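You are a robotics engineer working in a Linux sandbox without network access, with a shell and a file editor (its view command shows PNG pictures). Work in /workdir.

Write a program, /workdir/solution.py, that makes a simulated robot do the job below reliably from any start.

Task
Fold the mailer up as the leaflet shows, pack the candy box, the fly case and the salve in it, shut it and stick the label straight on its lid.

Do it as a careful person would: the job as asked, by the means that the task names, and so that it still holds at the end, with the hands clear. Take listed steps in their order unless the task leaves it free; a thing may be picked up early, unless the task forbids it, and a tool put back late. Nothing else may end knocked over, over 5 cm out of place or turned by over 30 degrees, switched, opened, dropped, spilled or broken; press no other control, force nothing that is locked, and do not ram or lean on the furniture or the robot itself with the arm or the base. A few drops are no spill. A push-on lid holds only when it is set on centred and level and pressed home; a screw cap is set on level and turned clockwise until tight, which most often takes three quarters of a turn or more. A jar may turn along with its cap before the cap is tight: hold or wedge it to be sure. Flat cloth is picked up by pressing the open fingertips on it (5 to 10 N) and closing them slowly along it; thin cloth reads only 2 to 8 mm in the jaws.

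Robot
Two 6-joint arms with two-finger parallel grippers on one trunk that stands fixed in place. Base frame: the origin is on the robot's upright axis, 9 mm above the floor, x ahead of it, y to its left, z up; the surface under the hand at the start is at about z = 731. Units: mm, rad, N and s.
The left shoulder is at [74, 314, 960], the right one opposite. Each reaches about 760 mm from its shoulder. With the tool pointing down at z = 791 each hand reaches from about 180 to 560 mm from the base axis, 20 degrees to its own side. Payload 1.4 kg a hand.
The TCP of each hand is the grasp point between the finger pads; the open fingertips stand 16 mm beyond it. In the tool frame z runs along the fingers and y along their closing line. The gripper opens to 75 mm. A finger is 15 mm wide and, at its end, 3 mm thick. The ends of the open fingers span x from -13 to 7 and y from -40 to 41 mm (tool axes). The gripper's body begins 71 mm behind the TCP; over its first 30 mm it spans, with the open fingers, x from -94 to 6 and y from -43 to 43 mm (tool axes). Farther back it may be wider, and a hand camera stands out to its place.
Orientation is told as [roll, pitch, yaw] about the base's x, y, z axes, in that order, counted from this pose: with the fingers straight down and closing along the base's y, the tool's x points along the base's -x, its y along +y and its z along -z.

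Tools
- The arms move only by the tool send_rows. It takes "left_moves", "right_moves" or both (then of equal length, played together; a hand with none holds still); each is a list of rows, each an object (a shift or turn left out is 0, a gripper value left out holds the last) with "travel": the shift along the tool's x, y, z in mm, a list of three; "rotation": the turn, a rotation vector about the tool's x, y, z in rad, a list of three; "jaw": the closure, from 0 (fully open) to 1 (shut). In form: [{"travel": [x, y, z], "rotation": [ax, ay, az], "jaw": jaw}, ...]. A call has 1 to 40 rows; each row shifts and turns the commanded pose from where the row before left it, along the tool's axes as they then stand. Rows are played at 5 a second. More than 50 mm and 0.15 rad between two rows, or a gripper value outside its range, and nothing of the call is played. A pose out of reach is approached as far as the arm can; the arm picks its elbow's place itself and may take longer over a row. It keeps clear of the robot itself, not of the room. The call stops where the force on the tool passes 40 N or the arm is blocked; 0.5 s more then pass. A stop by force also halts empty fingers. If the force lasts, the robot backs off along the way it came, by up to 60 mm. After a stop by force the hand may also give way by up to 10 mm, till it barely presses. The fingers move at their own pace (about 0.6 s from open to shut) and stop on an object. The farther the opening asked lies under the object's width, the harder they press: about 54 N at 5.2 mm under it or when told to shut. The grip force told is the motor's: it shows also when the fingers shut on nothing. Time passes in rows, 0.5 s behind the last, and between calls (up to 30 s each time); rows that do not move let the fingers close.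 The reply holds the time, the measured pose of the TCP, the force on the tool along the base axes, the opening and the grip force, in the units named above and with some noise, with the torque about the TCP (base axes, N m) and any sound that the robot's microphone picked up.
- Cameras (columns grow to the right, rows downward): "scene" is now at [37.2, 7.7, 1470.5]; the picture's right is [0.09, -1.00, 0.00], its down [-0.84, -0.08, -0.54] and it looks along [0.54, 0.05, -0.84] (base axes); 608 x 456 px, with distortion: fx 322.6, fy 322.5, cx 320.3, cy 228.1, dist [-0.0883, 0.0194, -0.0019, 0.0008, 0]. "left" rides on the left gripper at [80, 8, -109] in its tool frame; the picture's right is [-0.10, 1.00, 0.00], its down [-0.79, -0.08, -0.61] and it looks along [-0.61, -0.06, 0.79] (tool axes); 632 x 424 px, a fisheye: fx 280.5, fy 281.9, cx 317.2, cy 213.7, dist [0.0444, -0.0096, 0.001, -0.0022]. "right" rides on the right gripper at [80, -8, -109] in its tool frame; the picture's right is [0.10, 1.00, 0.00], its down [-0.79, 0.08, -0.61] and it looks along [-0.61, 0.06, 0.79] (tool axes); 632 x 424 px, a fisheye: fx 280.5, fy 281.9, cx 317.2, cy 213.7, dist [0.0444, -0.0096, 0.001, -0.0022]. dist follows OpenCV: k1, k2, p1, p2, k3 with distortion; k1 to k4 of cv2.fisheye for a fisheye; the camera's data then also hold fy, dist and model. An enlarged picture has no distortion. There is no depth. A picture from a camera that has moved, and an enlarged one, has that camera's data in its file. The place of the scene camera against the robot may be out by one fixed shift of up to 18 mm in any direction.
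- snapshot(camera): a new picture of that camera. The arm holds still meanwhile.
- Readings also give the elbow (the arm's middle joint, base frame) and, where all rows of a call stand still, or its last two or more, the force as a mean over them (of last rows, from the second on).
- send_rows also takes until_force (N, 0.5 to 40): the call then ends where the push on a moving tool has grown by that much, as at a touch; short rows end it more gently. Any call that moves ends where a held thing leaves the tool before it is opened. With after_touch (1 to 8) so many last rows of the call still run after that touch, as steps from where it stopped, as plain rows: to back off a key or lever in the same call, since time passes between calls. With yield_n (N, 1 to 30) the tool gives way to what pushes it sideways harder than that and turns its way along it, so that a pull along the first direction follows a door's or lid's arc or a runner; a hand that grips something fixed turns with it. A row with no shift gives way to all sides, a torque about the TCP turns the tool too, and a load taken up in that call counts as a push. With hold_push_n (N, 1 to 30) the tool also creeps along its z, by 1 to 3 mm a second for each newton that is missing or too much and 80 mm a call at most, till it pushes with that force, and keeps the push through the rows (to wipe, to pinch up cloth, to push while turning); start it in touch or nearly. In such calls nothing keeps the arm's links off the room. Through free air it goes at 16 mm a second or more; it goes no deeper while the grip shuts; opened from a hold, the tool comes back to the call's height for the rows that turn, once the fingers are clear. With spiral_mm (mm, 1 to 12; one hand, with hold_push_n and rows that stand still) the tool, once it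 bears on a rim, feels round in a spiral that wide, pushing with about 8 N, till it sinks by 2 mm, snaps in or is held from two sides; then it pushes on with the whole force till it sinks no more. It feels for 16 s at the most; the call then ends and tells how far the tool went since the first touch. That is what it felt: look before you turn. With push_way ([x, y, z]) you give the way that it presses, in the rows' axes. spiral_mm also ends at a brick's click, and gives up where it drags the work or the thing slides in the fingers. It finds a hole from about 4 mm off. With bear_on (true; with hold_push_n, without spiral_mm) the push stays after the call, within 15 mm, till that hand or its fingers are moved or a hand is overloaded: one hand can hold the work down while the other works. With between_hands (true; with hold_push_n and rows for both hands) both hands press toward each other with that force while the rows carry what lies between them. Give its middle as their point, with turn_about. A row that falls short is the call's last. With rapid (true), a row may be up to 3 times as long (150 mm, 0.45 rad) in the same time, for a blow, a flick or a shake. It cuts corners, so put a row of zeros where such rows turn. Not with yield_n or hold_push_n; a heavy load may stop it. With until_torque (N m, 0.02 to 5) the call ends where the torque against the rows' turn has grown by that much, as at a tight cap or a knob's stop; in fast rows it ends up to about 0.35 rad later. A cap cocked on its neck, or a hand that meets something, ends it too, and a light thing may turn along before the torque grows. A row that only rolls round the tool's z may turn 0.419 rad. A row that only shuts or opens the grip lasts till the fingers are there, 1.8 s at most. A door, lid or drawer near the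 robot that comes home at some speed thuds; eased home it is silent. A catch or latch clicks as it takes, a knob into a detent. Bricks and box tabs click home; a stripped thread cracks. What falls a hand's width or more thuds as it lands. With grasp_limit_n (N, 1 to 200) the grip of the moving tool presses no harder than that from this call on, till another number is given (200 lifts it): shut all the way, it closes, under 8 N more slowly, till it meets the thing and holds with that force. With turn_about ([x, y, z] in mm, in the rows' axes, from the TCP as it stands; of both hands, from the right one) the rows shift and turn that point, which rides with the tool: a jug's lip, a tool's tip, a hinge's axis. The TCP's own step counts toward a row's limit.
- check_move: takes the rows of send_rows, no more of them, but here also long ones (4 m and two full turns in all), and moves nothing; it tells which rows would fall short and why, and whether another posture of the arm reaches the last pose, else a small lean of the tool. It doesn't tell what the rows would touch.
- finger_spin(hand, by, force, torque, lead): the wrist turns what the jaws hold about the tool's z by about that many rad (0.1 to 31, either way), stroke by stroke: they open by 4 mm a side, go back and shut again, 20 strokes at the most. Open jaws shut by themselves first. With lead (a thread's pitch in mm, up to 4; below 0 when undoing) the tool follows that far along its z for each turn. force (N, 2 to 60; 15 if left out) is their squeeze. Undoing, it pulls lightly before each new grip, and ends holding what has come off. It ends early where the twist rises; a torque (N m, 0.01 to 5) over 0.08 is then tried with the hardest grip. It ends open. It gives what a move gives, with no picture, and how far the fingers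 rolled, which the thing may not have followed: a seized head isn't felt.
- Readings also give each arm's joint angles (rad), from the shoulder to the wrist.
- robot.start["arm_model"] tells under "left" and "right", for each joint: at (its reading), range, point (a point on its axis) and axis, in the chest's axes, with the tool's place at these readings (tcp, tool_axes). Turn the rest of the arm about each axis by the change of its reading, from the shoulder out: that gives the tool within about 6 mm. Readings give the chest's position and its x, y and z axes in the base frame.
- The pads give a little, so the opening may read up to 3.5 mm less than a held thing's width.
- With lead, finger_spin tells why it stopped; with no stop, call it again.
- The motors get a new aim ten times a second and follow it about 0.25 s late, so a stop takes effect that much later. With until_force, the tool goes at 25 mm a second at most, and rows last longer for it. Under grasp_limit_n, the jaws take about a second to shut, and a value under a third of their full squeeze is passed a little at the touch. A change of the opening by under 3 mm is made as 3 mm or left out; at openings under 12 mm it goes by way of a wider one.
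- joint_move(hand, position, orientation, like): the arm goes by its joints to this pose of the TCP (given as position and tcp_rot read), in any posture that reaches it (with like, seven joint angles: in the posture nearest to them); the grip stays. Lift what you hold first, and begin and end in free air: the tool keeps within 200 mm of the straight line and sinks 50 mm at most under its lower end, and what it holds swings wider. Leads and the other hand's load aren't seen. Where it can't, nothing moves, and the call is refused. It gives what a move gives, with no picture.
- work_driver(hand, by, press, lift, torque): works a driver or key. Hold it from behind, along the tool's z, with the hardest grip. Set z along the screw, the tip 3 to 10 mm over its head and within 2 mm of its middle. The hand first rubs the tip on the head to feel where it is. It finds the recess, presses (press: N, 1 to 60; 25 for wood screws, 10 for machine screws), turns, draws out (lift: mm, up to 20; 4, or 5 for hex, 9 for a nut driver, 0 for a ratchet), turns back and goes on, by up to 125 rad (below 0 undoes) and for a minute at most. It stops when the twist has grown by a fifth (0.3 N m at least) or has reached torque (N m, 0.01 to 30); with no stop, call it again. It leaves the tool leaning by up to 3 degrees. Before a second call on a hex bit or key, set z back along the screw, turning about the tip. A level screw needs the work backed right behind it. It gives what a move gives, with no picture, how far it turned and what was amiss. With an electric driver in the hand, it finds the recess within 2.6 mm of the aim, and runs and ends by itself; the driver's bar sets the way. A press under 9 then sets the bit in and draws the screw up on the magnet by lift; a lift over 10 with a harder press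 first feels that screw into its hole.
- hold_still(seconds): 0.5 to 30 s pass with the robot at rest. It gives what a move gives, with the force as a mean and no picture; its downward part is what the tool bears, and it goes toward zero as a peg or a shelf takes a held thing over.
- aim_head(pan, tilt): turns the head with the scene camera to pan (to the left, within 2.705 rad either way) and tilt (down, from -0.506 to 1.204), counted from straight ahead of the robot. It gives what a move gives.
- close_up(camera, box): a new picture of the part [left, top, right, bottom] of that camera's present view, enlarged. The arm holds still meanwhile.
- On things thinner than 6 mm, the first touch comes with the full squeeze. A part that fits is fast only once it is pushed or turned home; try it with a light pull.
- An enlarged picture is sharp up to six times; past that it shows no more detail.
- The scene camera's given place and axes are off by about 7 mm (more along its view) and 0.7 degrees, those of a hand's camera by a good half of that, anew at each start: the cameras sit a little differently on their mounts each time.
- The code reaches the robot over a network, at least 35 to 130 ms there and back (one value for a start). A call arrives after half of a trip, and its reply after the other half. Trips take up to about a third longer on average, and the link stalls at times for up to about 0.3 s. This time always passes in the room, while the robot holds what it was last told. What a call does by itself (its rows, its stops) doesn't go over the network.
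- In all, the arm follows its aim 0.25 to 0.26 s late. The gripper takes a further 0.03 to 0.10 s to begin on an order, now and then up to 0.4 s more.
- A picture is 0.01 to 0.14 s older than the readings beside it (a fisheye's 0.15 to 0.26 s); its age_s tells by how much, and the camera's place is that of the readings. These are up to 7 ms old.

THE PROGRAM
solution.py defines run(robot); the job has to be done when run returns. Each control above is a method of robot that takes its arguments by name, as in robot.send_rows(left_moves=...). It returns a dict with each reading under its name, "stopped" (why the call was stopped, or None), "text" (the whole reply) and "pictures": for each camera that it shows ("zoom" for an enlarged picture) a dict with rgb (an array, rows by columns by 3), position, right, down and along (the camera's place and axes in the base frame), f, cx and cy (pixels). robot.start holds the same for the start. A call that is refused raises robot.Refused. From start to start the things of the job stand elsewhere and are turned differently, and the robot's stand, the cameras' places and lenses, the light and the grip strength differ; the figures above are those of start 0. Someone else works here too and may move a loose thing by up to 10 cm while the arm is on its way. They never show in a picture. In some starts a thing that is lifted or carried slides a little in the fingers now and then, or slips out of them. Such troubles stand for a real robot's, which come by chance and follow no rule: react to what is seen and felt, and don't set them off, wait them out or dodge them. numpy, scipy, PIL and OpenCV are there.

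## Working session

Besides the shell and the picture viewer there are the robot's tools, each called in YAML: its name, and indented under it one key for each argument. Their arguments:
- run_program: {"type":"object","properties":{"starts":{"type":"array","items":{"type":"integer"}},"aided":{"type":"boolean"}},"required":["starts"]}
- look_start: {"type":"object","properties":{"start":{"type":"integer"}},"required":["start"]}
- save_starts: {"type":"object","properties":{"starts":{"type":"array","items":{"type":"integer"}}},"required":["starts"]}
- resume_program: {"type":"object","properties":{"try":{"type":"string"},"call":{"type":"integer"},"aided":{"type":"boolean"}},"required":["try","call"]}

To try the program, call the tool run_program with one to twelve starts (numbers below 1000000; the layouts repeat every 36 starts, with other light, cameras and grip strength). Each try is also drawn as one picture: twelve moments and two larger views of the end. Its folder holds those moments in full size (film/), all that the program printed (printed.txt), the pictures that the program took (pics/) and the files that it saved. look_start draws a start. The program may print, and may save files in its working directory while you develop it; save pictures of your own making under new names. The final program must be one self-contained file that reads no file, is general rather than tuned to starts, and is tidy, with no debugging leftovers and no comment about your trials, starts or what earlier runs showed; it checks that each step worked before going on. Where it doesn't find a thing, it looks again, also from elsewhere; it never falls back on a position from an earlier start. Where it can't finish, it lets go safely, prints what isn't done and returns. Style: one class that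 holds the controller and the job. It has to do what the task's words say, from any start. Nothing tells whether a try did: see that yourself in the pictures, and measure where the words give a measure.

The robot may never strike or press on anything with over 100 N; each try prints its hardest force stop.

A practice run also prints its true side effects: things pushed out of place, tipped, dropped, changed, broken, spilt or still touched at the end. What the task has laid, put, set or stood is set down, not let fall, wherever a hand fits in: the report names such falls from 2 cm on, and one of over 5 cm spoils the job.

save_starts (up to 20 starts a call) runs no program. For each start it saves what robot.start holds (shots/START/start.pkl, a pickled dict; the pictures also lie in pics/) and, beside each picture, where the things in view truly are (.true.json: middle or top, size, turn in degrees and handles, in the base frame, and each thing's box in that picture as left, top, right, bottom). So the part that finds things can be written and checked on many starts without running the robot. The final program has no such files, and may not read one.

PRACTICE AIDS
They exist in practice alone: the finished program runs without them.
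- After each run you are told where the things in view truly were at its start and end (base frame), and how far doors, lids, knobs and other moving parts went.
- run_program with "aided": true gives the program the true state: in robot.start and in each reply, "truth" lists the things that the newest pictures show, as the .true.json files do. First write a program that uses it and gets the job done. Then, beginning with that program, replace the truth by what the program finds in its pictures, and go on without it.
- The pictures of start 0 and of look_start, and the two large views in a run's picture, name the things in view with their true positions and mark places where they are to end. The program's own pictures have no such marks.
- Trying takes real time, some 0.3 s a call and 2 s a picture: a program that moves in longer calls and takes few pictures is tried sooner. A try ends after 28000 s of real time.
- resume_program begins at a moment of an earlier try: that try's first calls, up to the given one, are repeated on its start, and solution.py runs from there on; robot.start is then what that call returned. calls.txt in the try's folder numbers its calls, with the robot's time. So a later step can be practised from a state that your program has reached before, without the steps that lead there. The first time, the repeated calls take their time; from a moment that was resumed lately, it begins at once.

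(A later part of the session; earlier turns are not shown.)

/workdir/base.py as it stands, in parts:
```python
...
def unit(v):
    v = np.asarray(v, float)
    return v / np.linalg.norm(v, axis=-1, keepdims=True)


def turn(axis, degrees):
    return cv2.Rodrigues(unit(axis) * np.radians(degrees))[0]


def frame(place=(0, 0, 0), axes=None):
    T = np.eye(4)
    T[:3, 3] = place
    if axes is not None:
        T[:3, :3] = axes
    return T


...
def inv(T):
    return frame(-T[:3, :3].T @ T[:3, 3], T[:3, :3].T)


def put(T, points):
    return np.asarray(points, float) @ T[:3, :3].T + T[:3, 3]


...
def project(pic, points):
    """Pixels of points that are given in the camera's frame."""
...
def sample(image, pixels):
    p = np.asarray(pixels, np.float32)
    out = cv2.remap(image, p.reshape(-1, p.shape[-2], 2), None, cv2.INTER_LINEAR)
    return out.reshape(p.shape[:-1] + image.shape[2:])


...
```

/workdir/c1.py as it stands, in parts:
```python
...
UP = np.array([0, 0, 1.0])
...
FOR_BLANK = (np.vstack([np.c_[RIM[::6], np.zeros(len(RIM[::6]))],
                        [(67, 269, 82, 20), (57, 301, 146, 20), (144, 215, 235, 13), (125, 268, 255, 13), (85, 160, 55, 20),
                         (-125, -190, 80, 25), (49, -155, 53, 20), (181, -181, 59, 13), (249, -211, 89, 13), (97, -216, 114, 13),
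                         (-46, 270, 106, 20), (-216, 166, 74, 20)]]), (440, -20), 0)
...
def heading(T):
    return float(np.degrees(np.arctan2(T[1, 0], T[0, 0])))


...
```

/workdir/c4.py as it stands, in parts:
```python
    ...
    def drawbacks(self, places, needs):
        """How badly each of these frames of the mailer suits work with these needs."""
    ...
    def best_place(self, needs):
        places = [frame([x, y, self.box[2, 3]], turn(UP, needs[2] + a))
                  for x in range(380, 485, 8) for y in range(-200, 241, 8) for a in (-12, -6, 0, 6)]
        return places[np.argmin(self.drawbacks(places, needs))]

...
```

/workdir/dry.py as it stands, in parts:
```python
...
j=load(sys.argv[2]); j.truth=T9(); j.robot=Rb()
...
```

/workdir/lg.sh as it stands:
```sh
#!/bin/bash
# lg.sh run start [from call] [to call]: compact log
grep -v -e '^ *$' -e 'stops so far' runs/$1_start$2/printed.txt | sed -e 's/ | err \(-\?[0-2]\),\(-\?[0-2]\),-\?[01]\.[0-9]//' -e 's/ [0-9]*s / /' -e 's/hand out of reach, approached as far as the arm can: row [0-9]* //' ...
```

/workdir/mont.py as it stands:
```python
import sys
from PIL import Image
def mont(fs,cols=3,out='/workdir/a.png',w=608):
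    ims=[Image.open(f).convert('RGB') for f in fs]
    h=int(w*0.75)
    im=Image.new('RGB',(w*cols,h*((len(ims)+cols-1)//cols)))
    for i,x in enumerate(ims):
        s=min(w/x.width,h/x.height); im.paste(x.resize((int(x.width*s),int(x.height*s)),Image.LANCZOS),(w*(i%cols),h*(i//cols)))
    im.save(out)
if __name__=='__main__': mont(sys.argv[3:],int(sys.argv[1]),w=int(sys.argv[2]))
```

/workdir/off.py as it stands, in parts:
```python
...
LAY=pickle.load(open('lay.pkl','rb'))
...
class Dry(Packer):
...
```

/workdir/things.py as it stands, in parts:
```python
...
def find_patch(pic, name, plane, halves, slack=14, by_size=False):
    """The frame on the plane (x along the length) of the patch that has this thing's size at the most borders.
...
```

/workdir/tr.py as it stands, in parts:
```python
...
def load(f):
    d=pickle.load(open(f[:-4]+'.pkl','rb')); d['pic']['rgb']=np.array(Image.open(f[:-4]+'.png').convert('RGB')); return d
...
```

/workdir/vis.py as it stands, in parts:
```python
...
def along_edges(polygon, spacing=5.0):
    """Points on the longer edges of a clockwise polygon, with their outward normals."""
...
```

```bash
cd /workdir && awk '$1>=411 && $1<=468' runs/091_start22/trace.txt | grep -v settle | cut -c1-130; echo; grep 'press_top:5' runs/091_start22/trace.txt | tail -6 | cut -c1-100; cat tr.py
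```

```text
411 seat_tab:3 R -27,46,106 e 2,-2,-1 F -4,4,0 w0.0 | 
412 seat_tab:3 R -7,32,15 e 1,-1,0 F 1,-1,3 w0.0 | 
413 pin:1 R -3,30,8 e 5,-3,7 F 0,0,13 w0.0 | 
414 seat_tab:4 L -11,134,111 e -1,-4,-3 F 2,1,1 w59.6 | 
415 seat_tab:4 L -2,109,53 e -2,-1,-1 F -2,0,3 w59.6 | Lt=61 Li=51
416 seat_tab:5 L -2,70,61 e -2,3,-3 F -5,4,1 w59.7 | B=85 Lbe=90 Lo=90 Lt=51 Li=45
417 seat_tab:7 L 1,70,52 e 1,3,-0 F -3,2,1 w49.8 | Lt=57 Li=47
418 seat_tab:7 L 3,72,39 e 3,2,2 F -4,2,2 w45.9 | Lo=89 Lt=68 Li=56
419 seat_tab:7 L 4,75,27 e 4,1,2 F 0,2,-0 w36.1 | Lt=81 Li=63
420 seat_tab:7 L 4,83,24 e 4,2,2 F 1,0,2 w20.4 | Lo=90 Lt=84 Li=80
422 seat_tab:8 L -2,90,31 e -2,0,-1 F 2,-1,-2 w13.6 | Lt=71 Li=103
423 seat_tab:10 L -1,90,40 e -1,-0,0 F -1,0,-3 w13.6 | 
424 seat_tab:11 L -2,90,41 e -2,-0,1 F 0,1,0 w10.9 | Lt=69 Li=105
425 seat_tab:12 L 2,89,31 e 2,-1,17 F -5,2,16 w11.4 | 
426 seat_tab:13 L 3,89,23 e 3,-1,9 F -3,1,6 w14.7 | Lt=72 Li=100
427 seat_tab:14 L -0,89,39 e -0,-1,-1 F -0,1,-3 w14.5 | Lt=74 Li=95
428 seat_tab:15 L -0,90,40 e -0,-0,-0 F -0,-0,0 w8.8 | Lt=69 Li=111
429 seat_tab:18 L 2,92,41 e 2,2,5 F -2,2,13 w8.9 | 
430 seat_tab:18 L 4,88,42 e 4,-2,5 F 1,-1,12 w8.9 | 
431 seat_tab:18 L 3,87,42 e 3,-3,4 F 1,-2,14 w8.9 | 
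432 seat_tab:18 L 3,88,42 e 3,-2,4 F 1,-1,17 w8.9 | 
433 seat_tab:19 L -0,89,40 e -0,-1,-2 F 0,-0,0 w8.9 | 
434 seat_tab:20 L 4,89,42 e 4,-1,2 F -1,1,1 w14.9 | Li=109
435 seat_tab:10 L 4,88,42 e 4,-2,2 F -1,1,2 w14.9 | 
436 seat_tab:11 L 4,90,42 e 4,-0,2 F -3,2,1 w10.2 | 
437 seat_tab:12 L 7,88,23 e 7,-2,9 F -2,0,8 w10.6 | 
438 seat_tab:13 L 6,91,21 e 6,1,7 F -2,1,2 w15.6 | 
439 seat_tab:14 L 0,92,41 e 0,2,1 F 1,-1,-2 w15.6 | 
440 seat_tab:15 L 0,90,41 e 0,-0,1 F 0,-0,0 w10.1 | 
441 seat_tab:18 L 0,89,39 e 0,-1,2 F -1,-0,6 w10.1 | 
442 seat_tab:18 L 1,87,35 e 1,-3,-0 F 1,-1,8 w10.3 | 
443 seat_tab:18 L -1,87,23 e -1,-3,-8 F 1,-2,8 w10.4 | 
445 let_go:1 L -7,90,5 e -0,0,-0 F 1,-0,0 w23.8  R -3,27,9 e 1,-2,1 F -1,-0,2 w14.9 | 
446 withdraw:5 L -158,368,240 e 0,2,2 F -2,-2,-3 w23.8  R -217,432,244 e -1,-0,6 F -1,-1,-2 w15.0 | 
450 press_top:2 L 1,120,118 e 1,0,-2 F -5,2,-0 w0.0 | 
451 press_top:2 L 1,90,70 e 1,1,-2 F -3,3,-0 w0.0 | 
455 press_top:5 L -3,91,64 e -3,2,4 F -2,1,6 w0.0 | 
456 press_top:5 L -2,92,63 e -2,3,3 F -2,2,10 w0.0 | 
457 press_top:5 L -2,89,65 e -2,-0,5 F -2,1,18 w0.0 | Lt=70
458 press_top:6 L 1,89,92 e 1,0,2 F -0,0,-2 w0.0 | 
459 withdraw:5 L -155,366,238 e 1,-1,-0 F -1,-2,-1 w0.0 | 
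461 press_top:2 L 1,119,121 e 1,-1,1 F -4,2,-1 w0.0 | 
462 press_top:2 L -0,89,71 e -0,0,-1 F -3,3,0 w0.0 | 
463 press_top:5 L -1,90,64 e -1,1,4 F -1,0,8 w0.0 | 
464 press_top:5 L -0,89,65 e -0,0,5 F -1,-1,13 w0.0 | 
465 press_top:5 L 1,88,65 e 1,-1,5 F 0,-0,18 w0.0 | 
466 press_top:6 L 2,88,93 e 2,-1,3 F 1,-0,-3 w0.0 | x=429
467 withdraw:5 L -156,366,237 e 1,-0,-1 F -1,-1,-0 w0.0 | 

474 press_top:5 L -0,90,64 e -0,1,4 F -2,1,7 w0.0 | 
475 press_top:5 L 1,90,64 e 1,1,4 F -2,1,12 w0.0 | 
476 press_top:5 L 2,88,65 e 2,-1,5 F 0,0,18 w0.0 | 
486 press_top:5 L 0,89,65 e 0,-0,5 F -0,-2,9 w0.0 | Lw=-1
487 press_top:5 L 0,88,65 e 0,-1,5 F -0,-0,13 w0.0 | Li=107
488 press_top:5 L 1,87,65 e 1,-2,5 F -2,-1,20 w0.0 | 
# re-run survey on saved looks, compare with truth (from pkl + trace)
exec(open('off.py').read())
from PIL import Image
SHORT={'mailer front wall':'F','mailer back wall':'B','mailer lid':'lid','mailer tuck flap':'tuck'}
for _a,_b in (('left','L'),('right','R')):
    SHORT.update({f'mailer {_a} front ear':_b+'fe',f'mailer {_a} back ear':_b+'be',f'mailer {_a} outer wall':_b+'o',f'mailer {_a} wall top':_b+'t',f'mailer {_a} inner wall':_b+'i',f'mailer {_a} lid wing':_b+'w'})
def load(f):
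    d=pickle.load(open(f[:-4]+'.pkl','rb')); d['pic']['rgb']=np.array(Image.open(f[:-4]+'.png').convert('RGB')); return d
def resurvey(f):
    d=load(f); j=Packer(Rb()); b=d['before']; j.box,j.folds,j.locked=b['box'],b['folds'],b['locked']; j.look=lambda *a:d['pic']; j.note=lambda *a:None
    if j.locked: j.locked|={'back'}; j.folds['back']=89.5
    try: j.survey(b['expected'])
    except RuntimeError: print('FAIL',end=' ')
    return j,d
def drawn(j,d):
    im=d['pic']['rgb'].copy(); p,n,seen=rim_pixels(d['pic'],d['pic']['T']@j.box,np.array([[0,*j.folds.values(),0,0]]),np.ones(len(RIM),bool))
    for q in p[0][seen[0]>0]: cv2.circle(im,tuple(int(v+.5) for v in q),1,(255,0,255),-1)
    return im
if __name__=='__main__':
  for f in sys.argv[1:]:
    j,d=resurvey(f); t={v:d['truth'][k]['now'] for k,v in SHORT.items() if k in d['truth']}
    print(f[5:-4],*['%s=%.0f'%(SH[k],v)+('(%.0f)'%t[SH[k]] if SH[k] in t else '') for k,v in j.folds.items() if k not in j.locked and abs(v)>3])
```

```bash
cd /workdir && rm -f a.png; ls runs/091_start17/v_*hand_r*.png runs/091_start17/v_*hover*.png | tr '\n' ' '; python3 mont.py 4 400 $(ls runs/091_start17/v_*hand_r*.png | head -3) $(ls runs/091_start17/v_*hover*.png | tail -1) $(ls runs/091_start1/v_*hand_r*.png | head -3) $(ls runs/091_start1/v_*hover*.png | tail -1)
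```

```text
runs/091_start17/v_705_hand_r.png runs/091_start17/v_708_hand_r.png runs/091_start17/v_714_hand_r.png runs/091_start17/v_722_hover.png runs/091_start17/v_736_hand_r.png runs/091_start17/v_739_hand_r.png runs/091_start17/v_745_hand_r.png runs/091_start17/v_752_hover.png runs/091_start17/v_766_hand_r.png runs/091_start17/v_769_hand_r.png runs/091_start17/v_771_hand_r.png runs/091_start17/v_778_hover.png 
```

View /workdir/a.png

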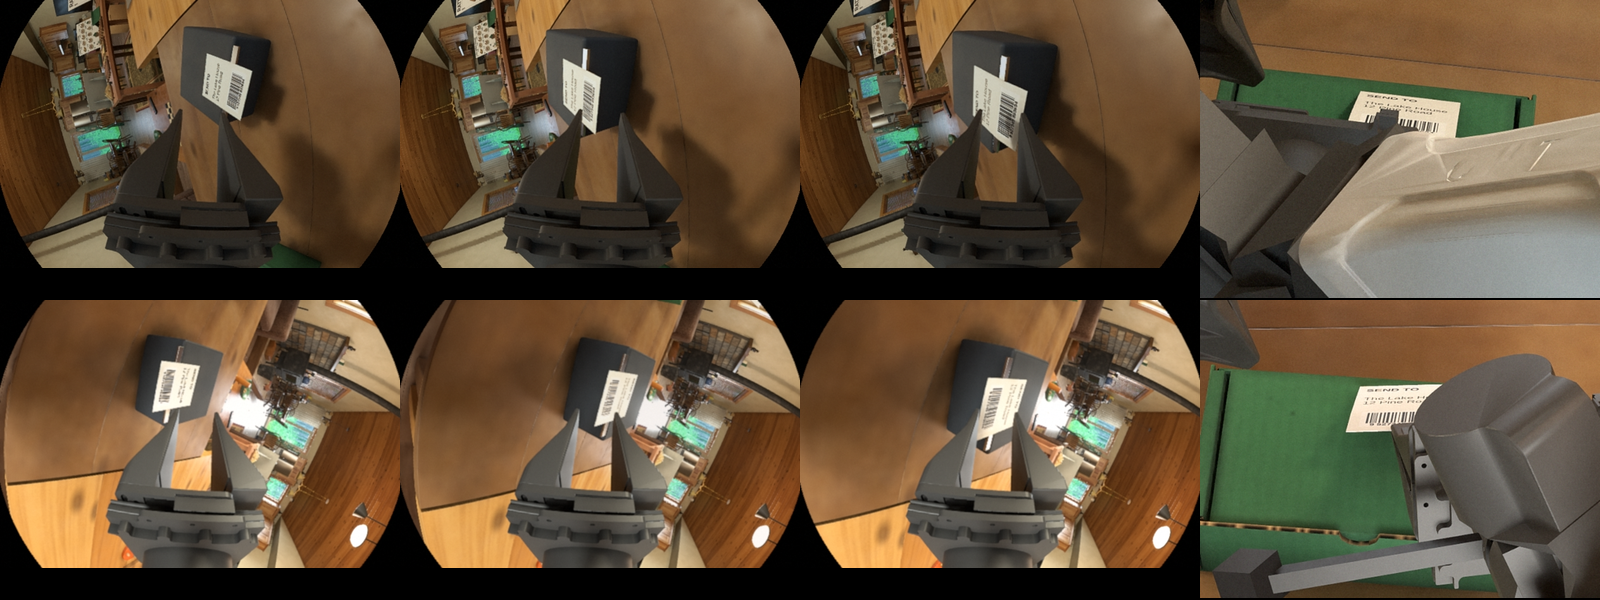

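```bash
cd /workdir && cat > /tmp/p.py <<'EOF'
exec(open('tr.py').read().split("if __name__")[0])
def edgefit(pic,T0):
    pts,nrm=along_edges(np.array([(-37.5,-30),(-37.5,30),(37.5,30),(37.5,-30)],float),3)
    if (pts[:,:2]*nrm[:,:2]).sum()<0: nrm=-nrm
    im=(pic['rgb'][...,[0,2]].min(2).astype(np.float32)/255)**1.6
    x=np.zeros(4); F=lambda x:T0@frame(x[:3],turn(UP,x[3]+1e-9))
    for reach in (5,3,2):
        p=project(pic,put(pic['T']@F(x),pts)); t=unit(project(pic,put(pic['T']@F(x),pts+np.cross(UP,nrm)))-p); n=np.c_[t[:,1],-t[:,0]]
        n*=np.sign((n*(project(pic,put(pic['T']@F(x),pts+nrm))-p)).sum(1))[:,None]
        o=np.arange(-reach,reach+.01,.125); pr=sample(im,p[:,None]+o[:,None]*n[:,None]); g=cv2.GaussianBlur(-np.gradient(pr,axis=1),(17,1),4); k=g.argmax(1); w=g.max(1)/g.max()
        tg=p+o[k,None]*n
        r=least_squares(lambda x:w*((project(pic,put(pic['T']@F(x),pts))-tg)*n).sum(1),x,loss='cauchy',f_scale=.3); x=r.x
    return F(x),np.median(np.abs(r.fun))
for d in sorted(glob.glob('runs/091_*')):
    fs=sorted(glob.glob(d+'/v_*hand_r.pkl'))[:3]
    if not fs: continue
    print(d[5:],end=' ')
    for f in fs[:2]:
        v=load(f); pic=v['pic']; Fd=v['feeder']
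        a=find_patch(pic,'label',frame(Fd[:3,3]),(85,85),20); b=find_patch(pic,'label',frame(Fd[:3,3]),(85,85),20,True)
        if a is None: print('none',end=' '); continue
        c,r=edgefit(pic,b)
        print('|',put(inv(Fd),a[:3,3])[:2],put(inv(Fd),b[:3,3]),put(inv(Fd),c[:3,3]),'%.2f'%r,end=' ')
    print()
print(LAY[1]['T']['label'])
EOF
python3 /tmp/p.py; grep -A3 -h 'stick_label:2[0-1] ' runs/091_start17/trace.txt | cut -c1-100 | head -12
```

```text
091_start1 | [ 2.7 -2.2] [-6.5  0.1  7.1] [-0.1 -0.9  1.7] 0.15 | [ 5.5 -1.1] [-5.3  1.3  4.8] [0.1 0.1 1.7] 0.12 
091_start10 | [ 0.4 -1.7] [-4.5 -4.5  4.8] [-1.4 -3.1  1.4] 0.08 | [ 0.4 -2.3] [-3.7 -4.6  2.3] [-0.8 -2.9  0.4] 0.11 
091_start16 | [ 2.7 -1.8] [-1.7 -4.1  4. ] [ 0.4 -3.   1.9] 0.10 | [5.7 1.1] [-2.8 -3.4  4.5] [-0.3 -1.9  2.9] 0.12 
091_start17 | [ 3.9 -0.1] [-3.3 -3.8  7.1] [ 0.  -1.4  3.3] 0.17 | [4.3 0.1] [-6.6 -5.5  6.1] [-0.9 -1.6  2.4] 0.12 
091_start21 | [2.  1.2] [-2.8 -1.5  4.7] [-0.6 -0.1  2.3] 0.11 | [4.8 2.9] [-4.6 -2.2  5.1] [-1.7 -0.4  3.2] 0.17 
091_start25 | [ 1.8 -0.7] [-3.8 -3.7  5.1] [-1.  -2.1  2.3] 0.10 | [ 3.9 -0.1] [-4.2 -4.6  4.3] [-1.  -2.3  2.3] 0.16 
091_start30 | [3.7 0.6] [-4.5 -3.9  7.6] [-0.4 -2.   3.3] 0.10 | [8.6 2.2] [-4.3 -4.4  6.7] [-1.5 -2.7  4.9] 0.19 
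{'name': 'label', 'centre': [383.0, -327.0, 824.0], 'size': [60.0, 75.0, 0.0], 'yaw': -67.0, 'tilt': 0, 'foot_top_z': [824.0, 825.0], 'box': [468, 223, 511, 262]}
715 stick_label:21 R 20,381,25 e -2,-0,-1 F 0,0,0 w0.0 | 
716 stick_label:22 R 39,394,107 e -2,1,2 F -3,0,-2 w0.0 | 
717 stick_label:24 R -15,3,84 e -0,1,2 F -2,5,-0 w0.0 | 
718 stick_label:25 L 6,82,49 e -4,2,-1 F -4,0,0 w0.0 | 
--
746 stick_label:21 R 19,382,22 e -2,1,-3 F -1,-2,0 w0.0 | 
747 stick_label:22 R 39,393,105 e -1,-0,1 F -1,-1,-2 w0.0 | 
748 stick_label:24 R -14,3,84 e 0,1,2 F -3,6,0 w0.0 | 
749 stick_label:25 L 9,81,49 e -1,1,-1 F -6,-1,0 w0.0 | 
--
772 stick_label:21 R 21,380,26 e 0,-1,0 F -1,0,2 w0.0 | 
773 stick_label:22 R 38,393,105 e -1,-0,0 F -3,1,-2 w0.0 | 
```

```bash
cd /workdir && cat vis.py
```

```text
HALF_OUTLINE = [(-98.5, 0), (-100.5, 6.5), (-104.5, 10), (-109, 11.3), (-109, 90), (-107, 92), (-105.5, 113),
                (-91.5, 136.5), (-58.5, 136.5), (-55, 133), (-52.5, 135), (-52.5, 151.3), (-48.5, 152), (-45, 213.5),
                (45, 213.5), (48.5, 152), (52.5, 151.3), (52.5, 135), (55, 133), (58.5, 136.5), (91.5, 136.5),
                (105.5, 113), (107, 92), (111.5, 82.2), (116, 94.5), (124, 106), (133, 115), (146, 125), (156, 130),
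                (185.5, 130), (202, 82.2), (209.1, 82.2), (209.5, 76.7), (241, 76.7), (248.5, 75.2), (255, 71),
                (259.3, 64.5), (260.8, 56.7)]
OUTLINE = np.array(HALF_OUTLINE + [(x, -y) for x, y in HALF_OUTLINE[:0:-1]], float)


def along_edges(polygon, spacing=5.0):
    """Points on the longer edges of a clockwise polygon, with their outward normals."""
    points, normals = [], []
    for a, b in zip(polygon, np.roll(polygon, -1, 0)):
        length = np.linalg.norm(b - a)
        n = int((length - 2) / spacing)
        for t in (np.arange(n) + 1) / (n + 1):
            points.append([*(a + t * (b - a)), 0])
            normals.append([(a[1] - b[1]) / length, (b[0] - a[0]) / length, 0])
    return np.array(points), np.array(normals)


def greenness(pic):
    if "green" not in pic:
        rgb = cv2.GaussianBlur(pic["rgb"].astype(np.float32), (0, 0), 0.7)
        pic["green"] = (rgb[..., 1] - rgb[..., 0]) / (rgb[..., 1] + rgb[..., 0] + 20)
    return pic["green"]


def find_edges(pic, T, points, normals, reach):
    """Where green gives way to wood near the projected points: pixels, normals, which were found."""
    P = put(T, points)
    p = project(pic, P)
    t = unit(project(pic, put(T, points + np.cross(normals, [0, 0, 1]))) - p + 1e-9)
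    n = np.c_[t[:, 1], -t[:, 0]]
    n *= np.sign(np.sum(n * (project(pic, put(T, points + normals)) - p), 1))[:, None]
    s = np.arange(-reach - 3, reach + 3.1, 0.5)
    g = sample(greenness(pic), p[:, None] + s[:, None] * n[:, None])
    inside, outside = g[:, :-12], g[:, 12:]
    score = (g[:, 4:-8] - g[:, 8:-4]) * (inside > 0.06) * (outside < -0.025)
    k = np.argmax(score * (1 - 0.3 * np.abs(s[6:-6]) / reach), 1)
    i = np.arange(len(p))
    window = g[i[:, None], k[:, None] + np.arange(13)]
    share = (window - window[:, -1:]) / np.maximum(window[:, :1] - window[:, -1:], 1e-3)
    offset = s[k] + 0.5 * (np.clip(share, 0, 1).sum(1) - 0.5)
    return p + offset[:, None] * n, n, (score[i, k] > 0.05) & (unit(P)[:, 2] > 0.45)


def fit_outline(pic, T, reaches=(25, 15, 8, 4, 3)):
    """The flat blank's frame in the camera's, from a guess T; also how many edge points agree."""
    points, normals = along_edges(OUTLINE)
    points[:, 2] = np.where(np.sum((inv(T)[:3, 3] - points) * normals, 1) > 0, 0.0, 1.5)
    x = np.zeros(6)
    for reach in reaches:
        q, n, ok = find_edges(pic, small(x) @ T, points, normals, reach)

        def miss(x):
            d = np.sum((project(pic, put(small(x) @ T, points[ok])) - q[ok]) * n[ok], 1)
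            return np.r_[d, x[:3] / 15, x[3:] / 0.08]
        fit = least_squares(miss, x, loss="cauchy", f_scale=reach / 4, x_scale=[1, 1, 1, .005, .005, .005])
        x = fit.x
    return small(x) @ T, int(np.sum(np.abs(fit.fun[:-6]) < 1)), int(ok.sum())


def match_outline(pic, T, yaws, span):
    """A rough frame of the flat blank in the plane z = 0 of the frame T, as the camera has it."""
    cell = 5.0
    ticks = np.arange(-span - 300, span + 301, cell)
    x, y = np.meshgrid(ticks, ticks)
    P = put(T, np.dstack([x, y, 0 * x]))
    g = sample(greenness(pic), project(pic, P)) * (unit(P)[..., 2] > 0.5)
    seen = (g > 0.08).astype(np.float32) - (g < -0.04)
    best = (-np.inf, None)
    for yaw in yaws:
        R = turn([0, 0, 1], yaw)
        shape = np.zeros((121, 121), np.float32)
        cv2.fillPoly(shape, [np.round(OUTLINE @ R[:2, :2].T / cell + 60).astype(np.int32)], 1)
        shape = 2 * shape - cv2.dilate(shape, np.ones((13, 13)))
        _, score, _, (i, j) = cv2.minMaxLoc(cv2.matchTemplate(seen, shape, cv2.TM_CCORR))
        if score > best[0]:
            best = (score, frame([i * cell - span, j * cell - span, 0], R))
    return T @ best[1]


def find_fingertips(pics, guesses):
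    """The pixels of the two open fingertips: the top ends of what looks alike in all of a hand's pictures."""
    greens = np.array([greenness(pic) for pic in pics])
    tint = greens.std(0) + np.abs(greens - np.median(greens[:, 360:400, 280:360], (1, 2), keepdims=True)).mean(0)
    du, dv = np.meshgrid(np.arange(-30, 30, 0.25), np.arange(-25, 45, 0.25))
    tips = []
    for u, v in project(pics[0], guesses):
        patch = sample(tint, np.dstack([u + du, v + dv]))
        dark = patch < (np.percentile(patch[-60:], 15) + np.median(patch[:100, 80:160])) / 2
        _, labels, stats, _ = cv2.connectedComponentsWithStats(dark.astype(np.uint8))
        finger = labels == 1 + np.argmax(stats[1:, 4])
        top = dv[finger].min()
        tips.append([u + du[finger & (dv < top + 2.5)].mean(), v + top])
    return np.array(tips)
```

```bash
cd /workdir && awk '$1>=152 && $1<=171' runs/091_start27/trace.txt | cut -c1-150; cat > /tmp/p.py <<'EOF'
exec(open('off.py').read())
s=pickle.load(open('runs/091_start27/161_slide.state','rb')); j=Dry(); j.__dict__.update(s)
g=j.best_place(FOR_BLANK); print(g[:3,3],heading(g),j.drawbacks([g,j.box],FOR_BLANK),j.leaflet[:3,3],heading(j.leaflet),LAY[27]['leaf'][:3,3],heading(LAY[27]['leaf']),s['W'][:3,3])
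print(put(inv(j.leaflet),put(j.box,[(260,57,0),(241,77,0),(185,130,0)])))
EOF
python3 /tmp/p.py; ./lg.sh 091 21 150 215;  awk '$1>=186 && $1<=196' runs/091_start21/trace.txt | cut -c1-150; ./lg.sh 091 9 70 130
```

```text
152 rub:5 L -80,134,11 e -3,2,-2 F 0,0,2 w0.0  R 96,144,14 e 2,-1,2 F 2,-1,0 w0.0 | 
153 rub:6 L -82,136,5 e -5,4,7 F -4,5,14 w0.0  R 93,145,5 e -2,-0,6 F -2,1,7 w0.0 | 
154 rub:9 L -77,135,8 e 1,1,9 F 3,0,11 w0.0  R 94,141,5 e -1,-1,6 F -2,3,5 w0.0 | 
155 rub:9 L -77,134,8 e 7,-2,9 F 5,-2,7 w0.0  R 93,138,3 e -3,2,5 F -8,4,7 w0.0 | 
156 rub:9 L -83,138,7 e 6,-2,9 F 5,-2,4 w0.0  R 98,125,5 e 1,-3,6 F -4,3,5 w0.0 | x=392 y=-50 yaw=-15
157 rub:9 L -87,140,7 e 7,-2,8 F 5,-1,5 w0.0  R 99,120,4 e 1,-0,5 F -7,5,6 w0.0 | y=-48
158 rub:9 L -88,140,6 e 6,-2,8 F 4,0,9 w0.0  R 101,120,5 e 3,-1,6 F -3,4,5 w0.0 | 
159 rub:12 L -93,144,59 e 1,2,1 F 0,1,-2 w0.0  R 98,122,54 e -0,1,-4 F -1,-0,-3 w0.0 | 
160 withdraw:5 L -182,458,240 e -1,1,-4 F -3,-2,-2 w0.0  R -185,340,241 e -4,-3,-3 F 0,-0,-3 w0.0 | 
162 rub:5 L -88,135,10 e -5,2,-2 F -2,1,2 w0.0  R 100,136,12 e 2,-3,-0 F -0,-0,2 w0.0 | 
163 rub:6 L -90,135,6 e -7,3,8 F -3,3,15 w0.0  R 97,136,5 e -1,-3,6 F -1,0,6 w0.0 | 
164 rub:9 L -85,135,8 e -1,2,9 F 3,1,14 w0.0  R 98,136,5 e -1,-1,7 F -1,4,7 w0.0 | 
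165 rub:9 L -88,136,7 e -1,1,8 F 2,-0,8 w0.0  R 97,135,5 e -2,3,6 F -3,4,6 w0.0 | 
166 rub:9 L -87,137,6 e 3,-0,8 F 3,2,8 w0.0  R 98,120,5 e -1,-8,6 F -4,2,4 w0.0 | 
167 rub:9 L -86,135,7 e 7,-4,9 F 4,-1,7 w0.0  R 100,120,5 e 1,-4,7 F -1,1,5 w0.0 | 
168 rub:9 L -89,136,7 e 4,-3,8 F 3,-2,6 w0.0  R 98,118,5 e -1,-6,6 F -4,1,7 w0.0 | 
169 rub:12 L -91,136,61 e 2,-3,2 F 2,-0,-2 w0.0  R 98,122,56 e -2,-1,-3 F -2,0,-3 w0.0 | 
170 withdraw:5 L -182,455,243 e -2,2,-1 F -1,-1,-2 w0.0  R -182,344,245 e -2,-3,2 F -1,-2,-2 w0.0 | 
[380.  -40.  738.7] -12.0 [23.5 28.4] [607.2 -11.2 738.7] -14.0 [603.1   0.8 743. ] -16.0 [ -6.3   0.2 738.7]
[[ 54.  -35.2   0. ]
 [ 35.1 -15.1   0. ]
 [-20.5  38.3   0. ]]
[153 crease_wall_-] F~25 Lt=14~0 Li=61~78 at 441,6,4
  # first 50 15
[166 crease_wall_1] B~18 Lt=14~-0 Li=61~77 at 438,8,4
[188 bend_front] F~91 Lfe=-15~-15 Lt=14~0 Li=61~76 Rfe=-15~-13 tilt2 at 439,8,4
  STOP 193 ['come:837', 'go:831', 'move:731', 'play:1796'] stopped in row 12 (right hand): the force on the tool passed its limit at 40 N (the readings are from after the
[198 lift_back] Lt=14~-0 Li=61~76 tilt2 at 439,10,4
[215 lift_back] B~38 Lt=14~0 Li=61~77 at 435,12,5
186 bend_front:14 R -96,62,100 e -1,0,-0 F 0,0,-3 w0.0 | F=88 Lfe=-15 Rfe=-15
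187 withdraw:5 L -174,403,257 e -1,-0,1 F 2,-1,0 w0.0  R -223,394,254 e -1,-1,-2 F -2,-1,-2 w0.0 | z=739 tilt=2
189 lift_back:2 L 22,23,110 e 0,-2,0 F -0,1,1 w0.0 | 
190 lift_back:2 L 23,3,8 e -1,-0,-2 F 4,-1,1 w0.0 | 
191 pin:1 L 7,13,9 e 7,-7,8 F 1,-2,22 w0.0 | x=434 y=7 z=737 tilt=0
192 reach_behind_lid:3 R 60,171,93 e -0,1,-1 F -2,-0,3 w0.0 | 
194 let_go:1 L 7,15,7 e -1,-0,0 F 0,-2,0 w15.1  R 226,102,31 e -0,0,-0 F -3,0,-0 w15.1 | x=436
195 withdraw:5 L -173,404,264 e 1,-0,8 F -4,-2,-4 w15.1  R -225,393,256 e -0,-1,0 F 2,0,0 w15.1 | z=739 tilt=2
[71 look] at 470,-46,3
  # right cal 10 [-1.2 -1.   0.5  0. ] 0.88 0.0
  # recentre [-4.3 -1.7  0.1] [-4.   1.1  7. ]
[90 slide] at 454,-21,1
[103 raise_inner_l] Lt=2~-0 Li=2~4 at 454,-21,1
[116 raise_inner_l] Lt=9~0 Li=66~77 at 454,-21,1
  # first -8 20
[129 crease_wall_-] F~26 Lt=9~0 Li=66~78 at 451,-21,1
  # first 50 20
```

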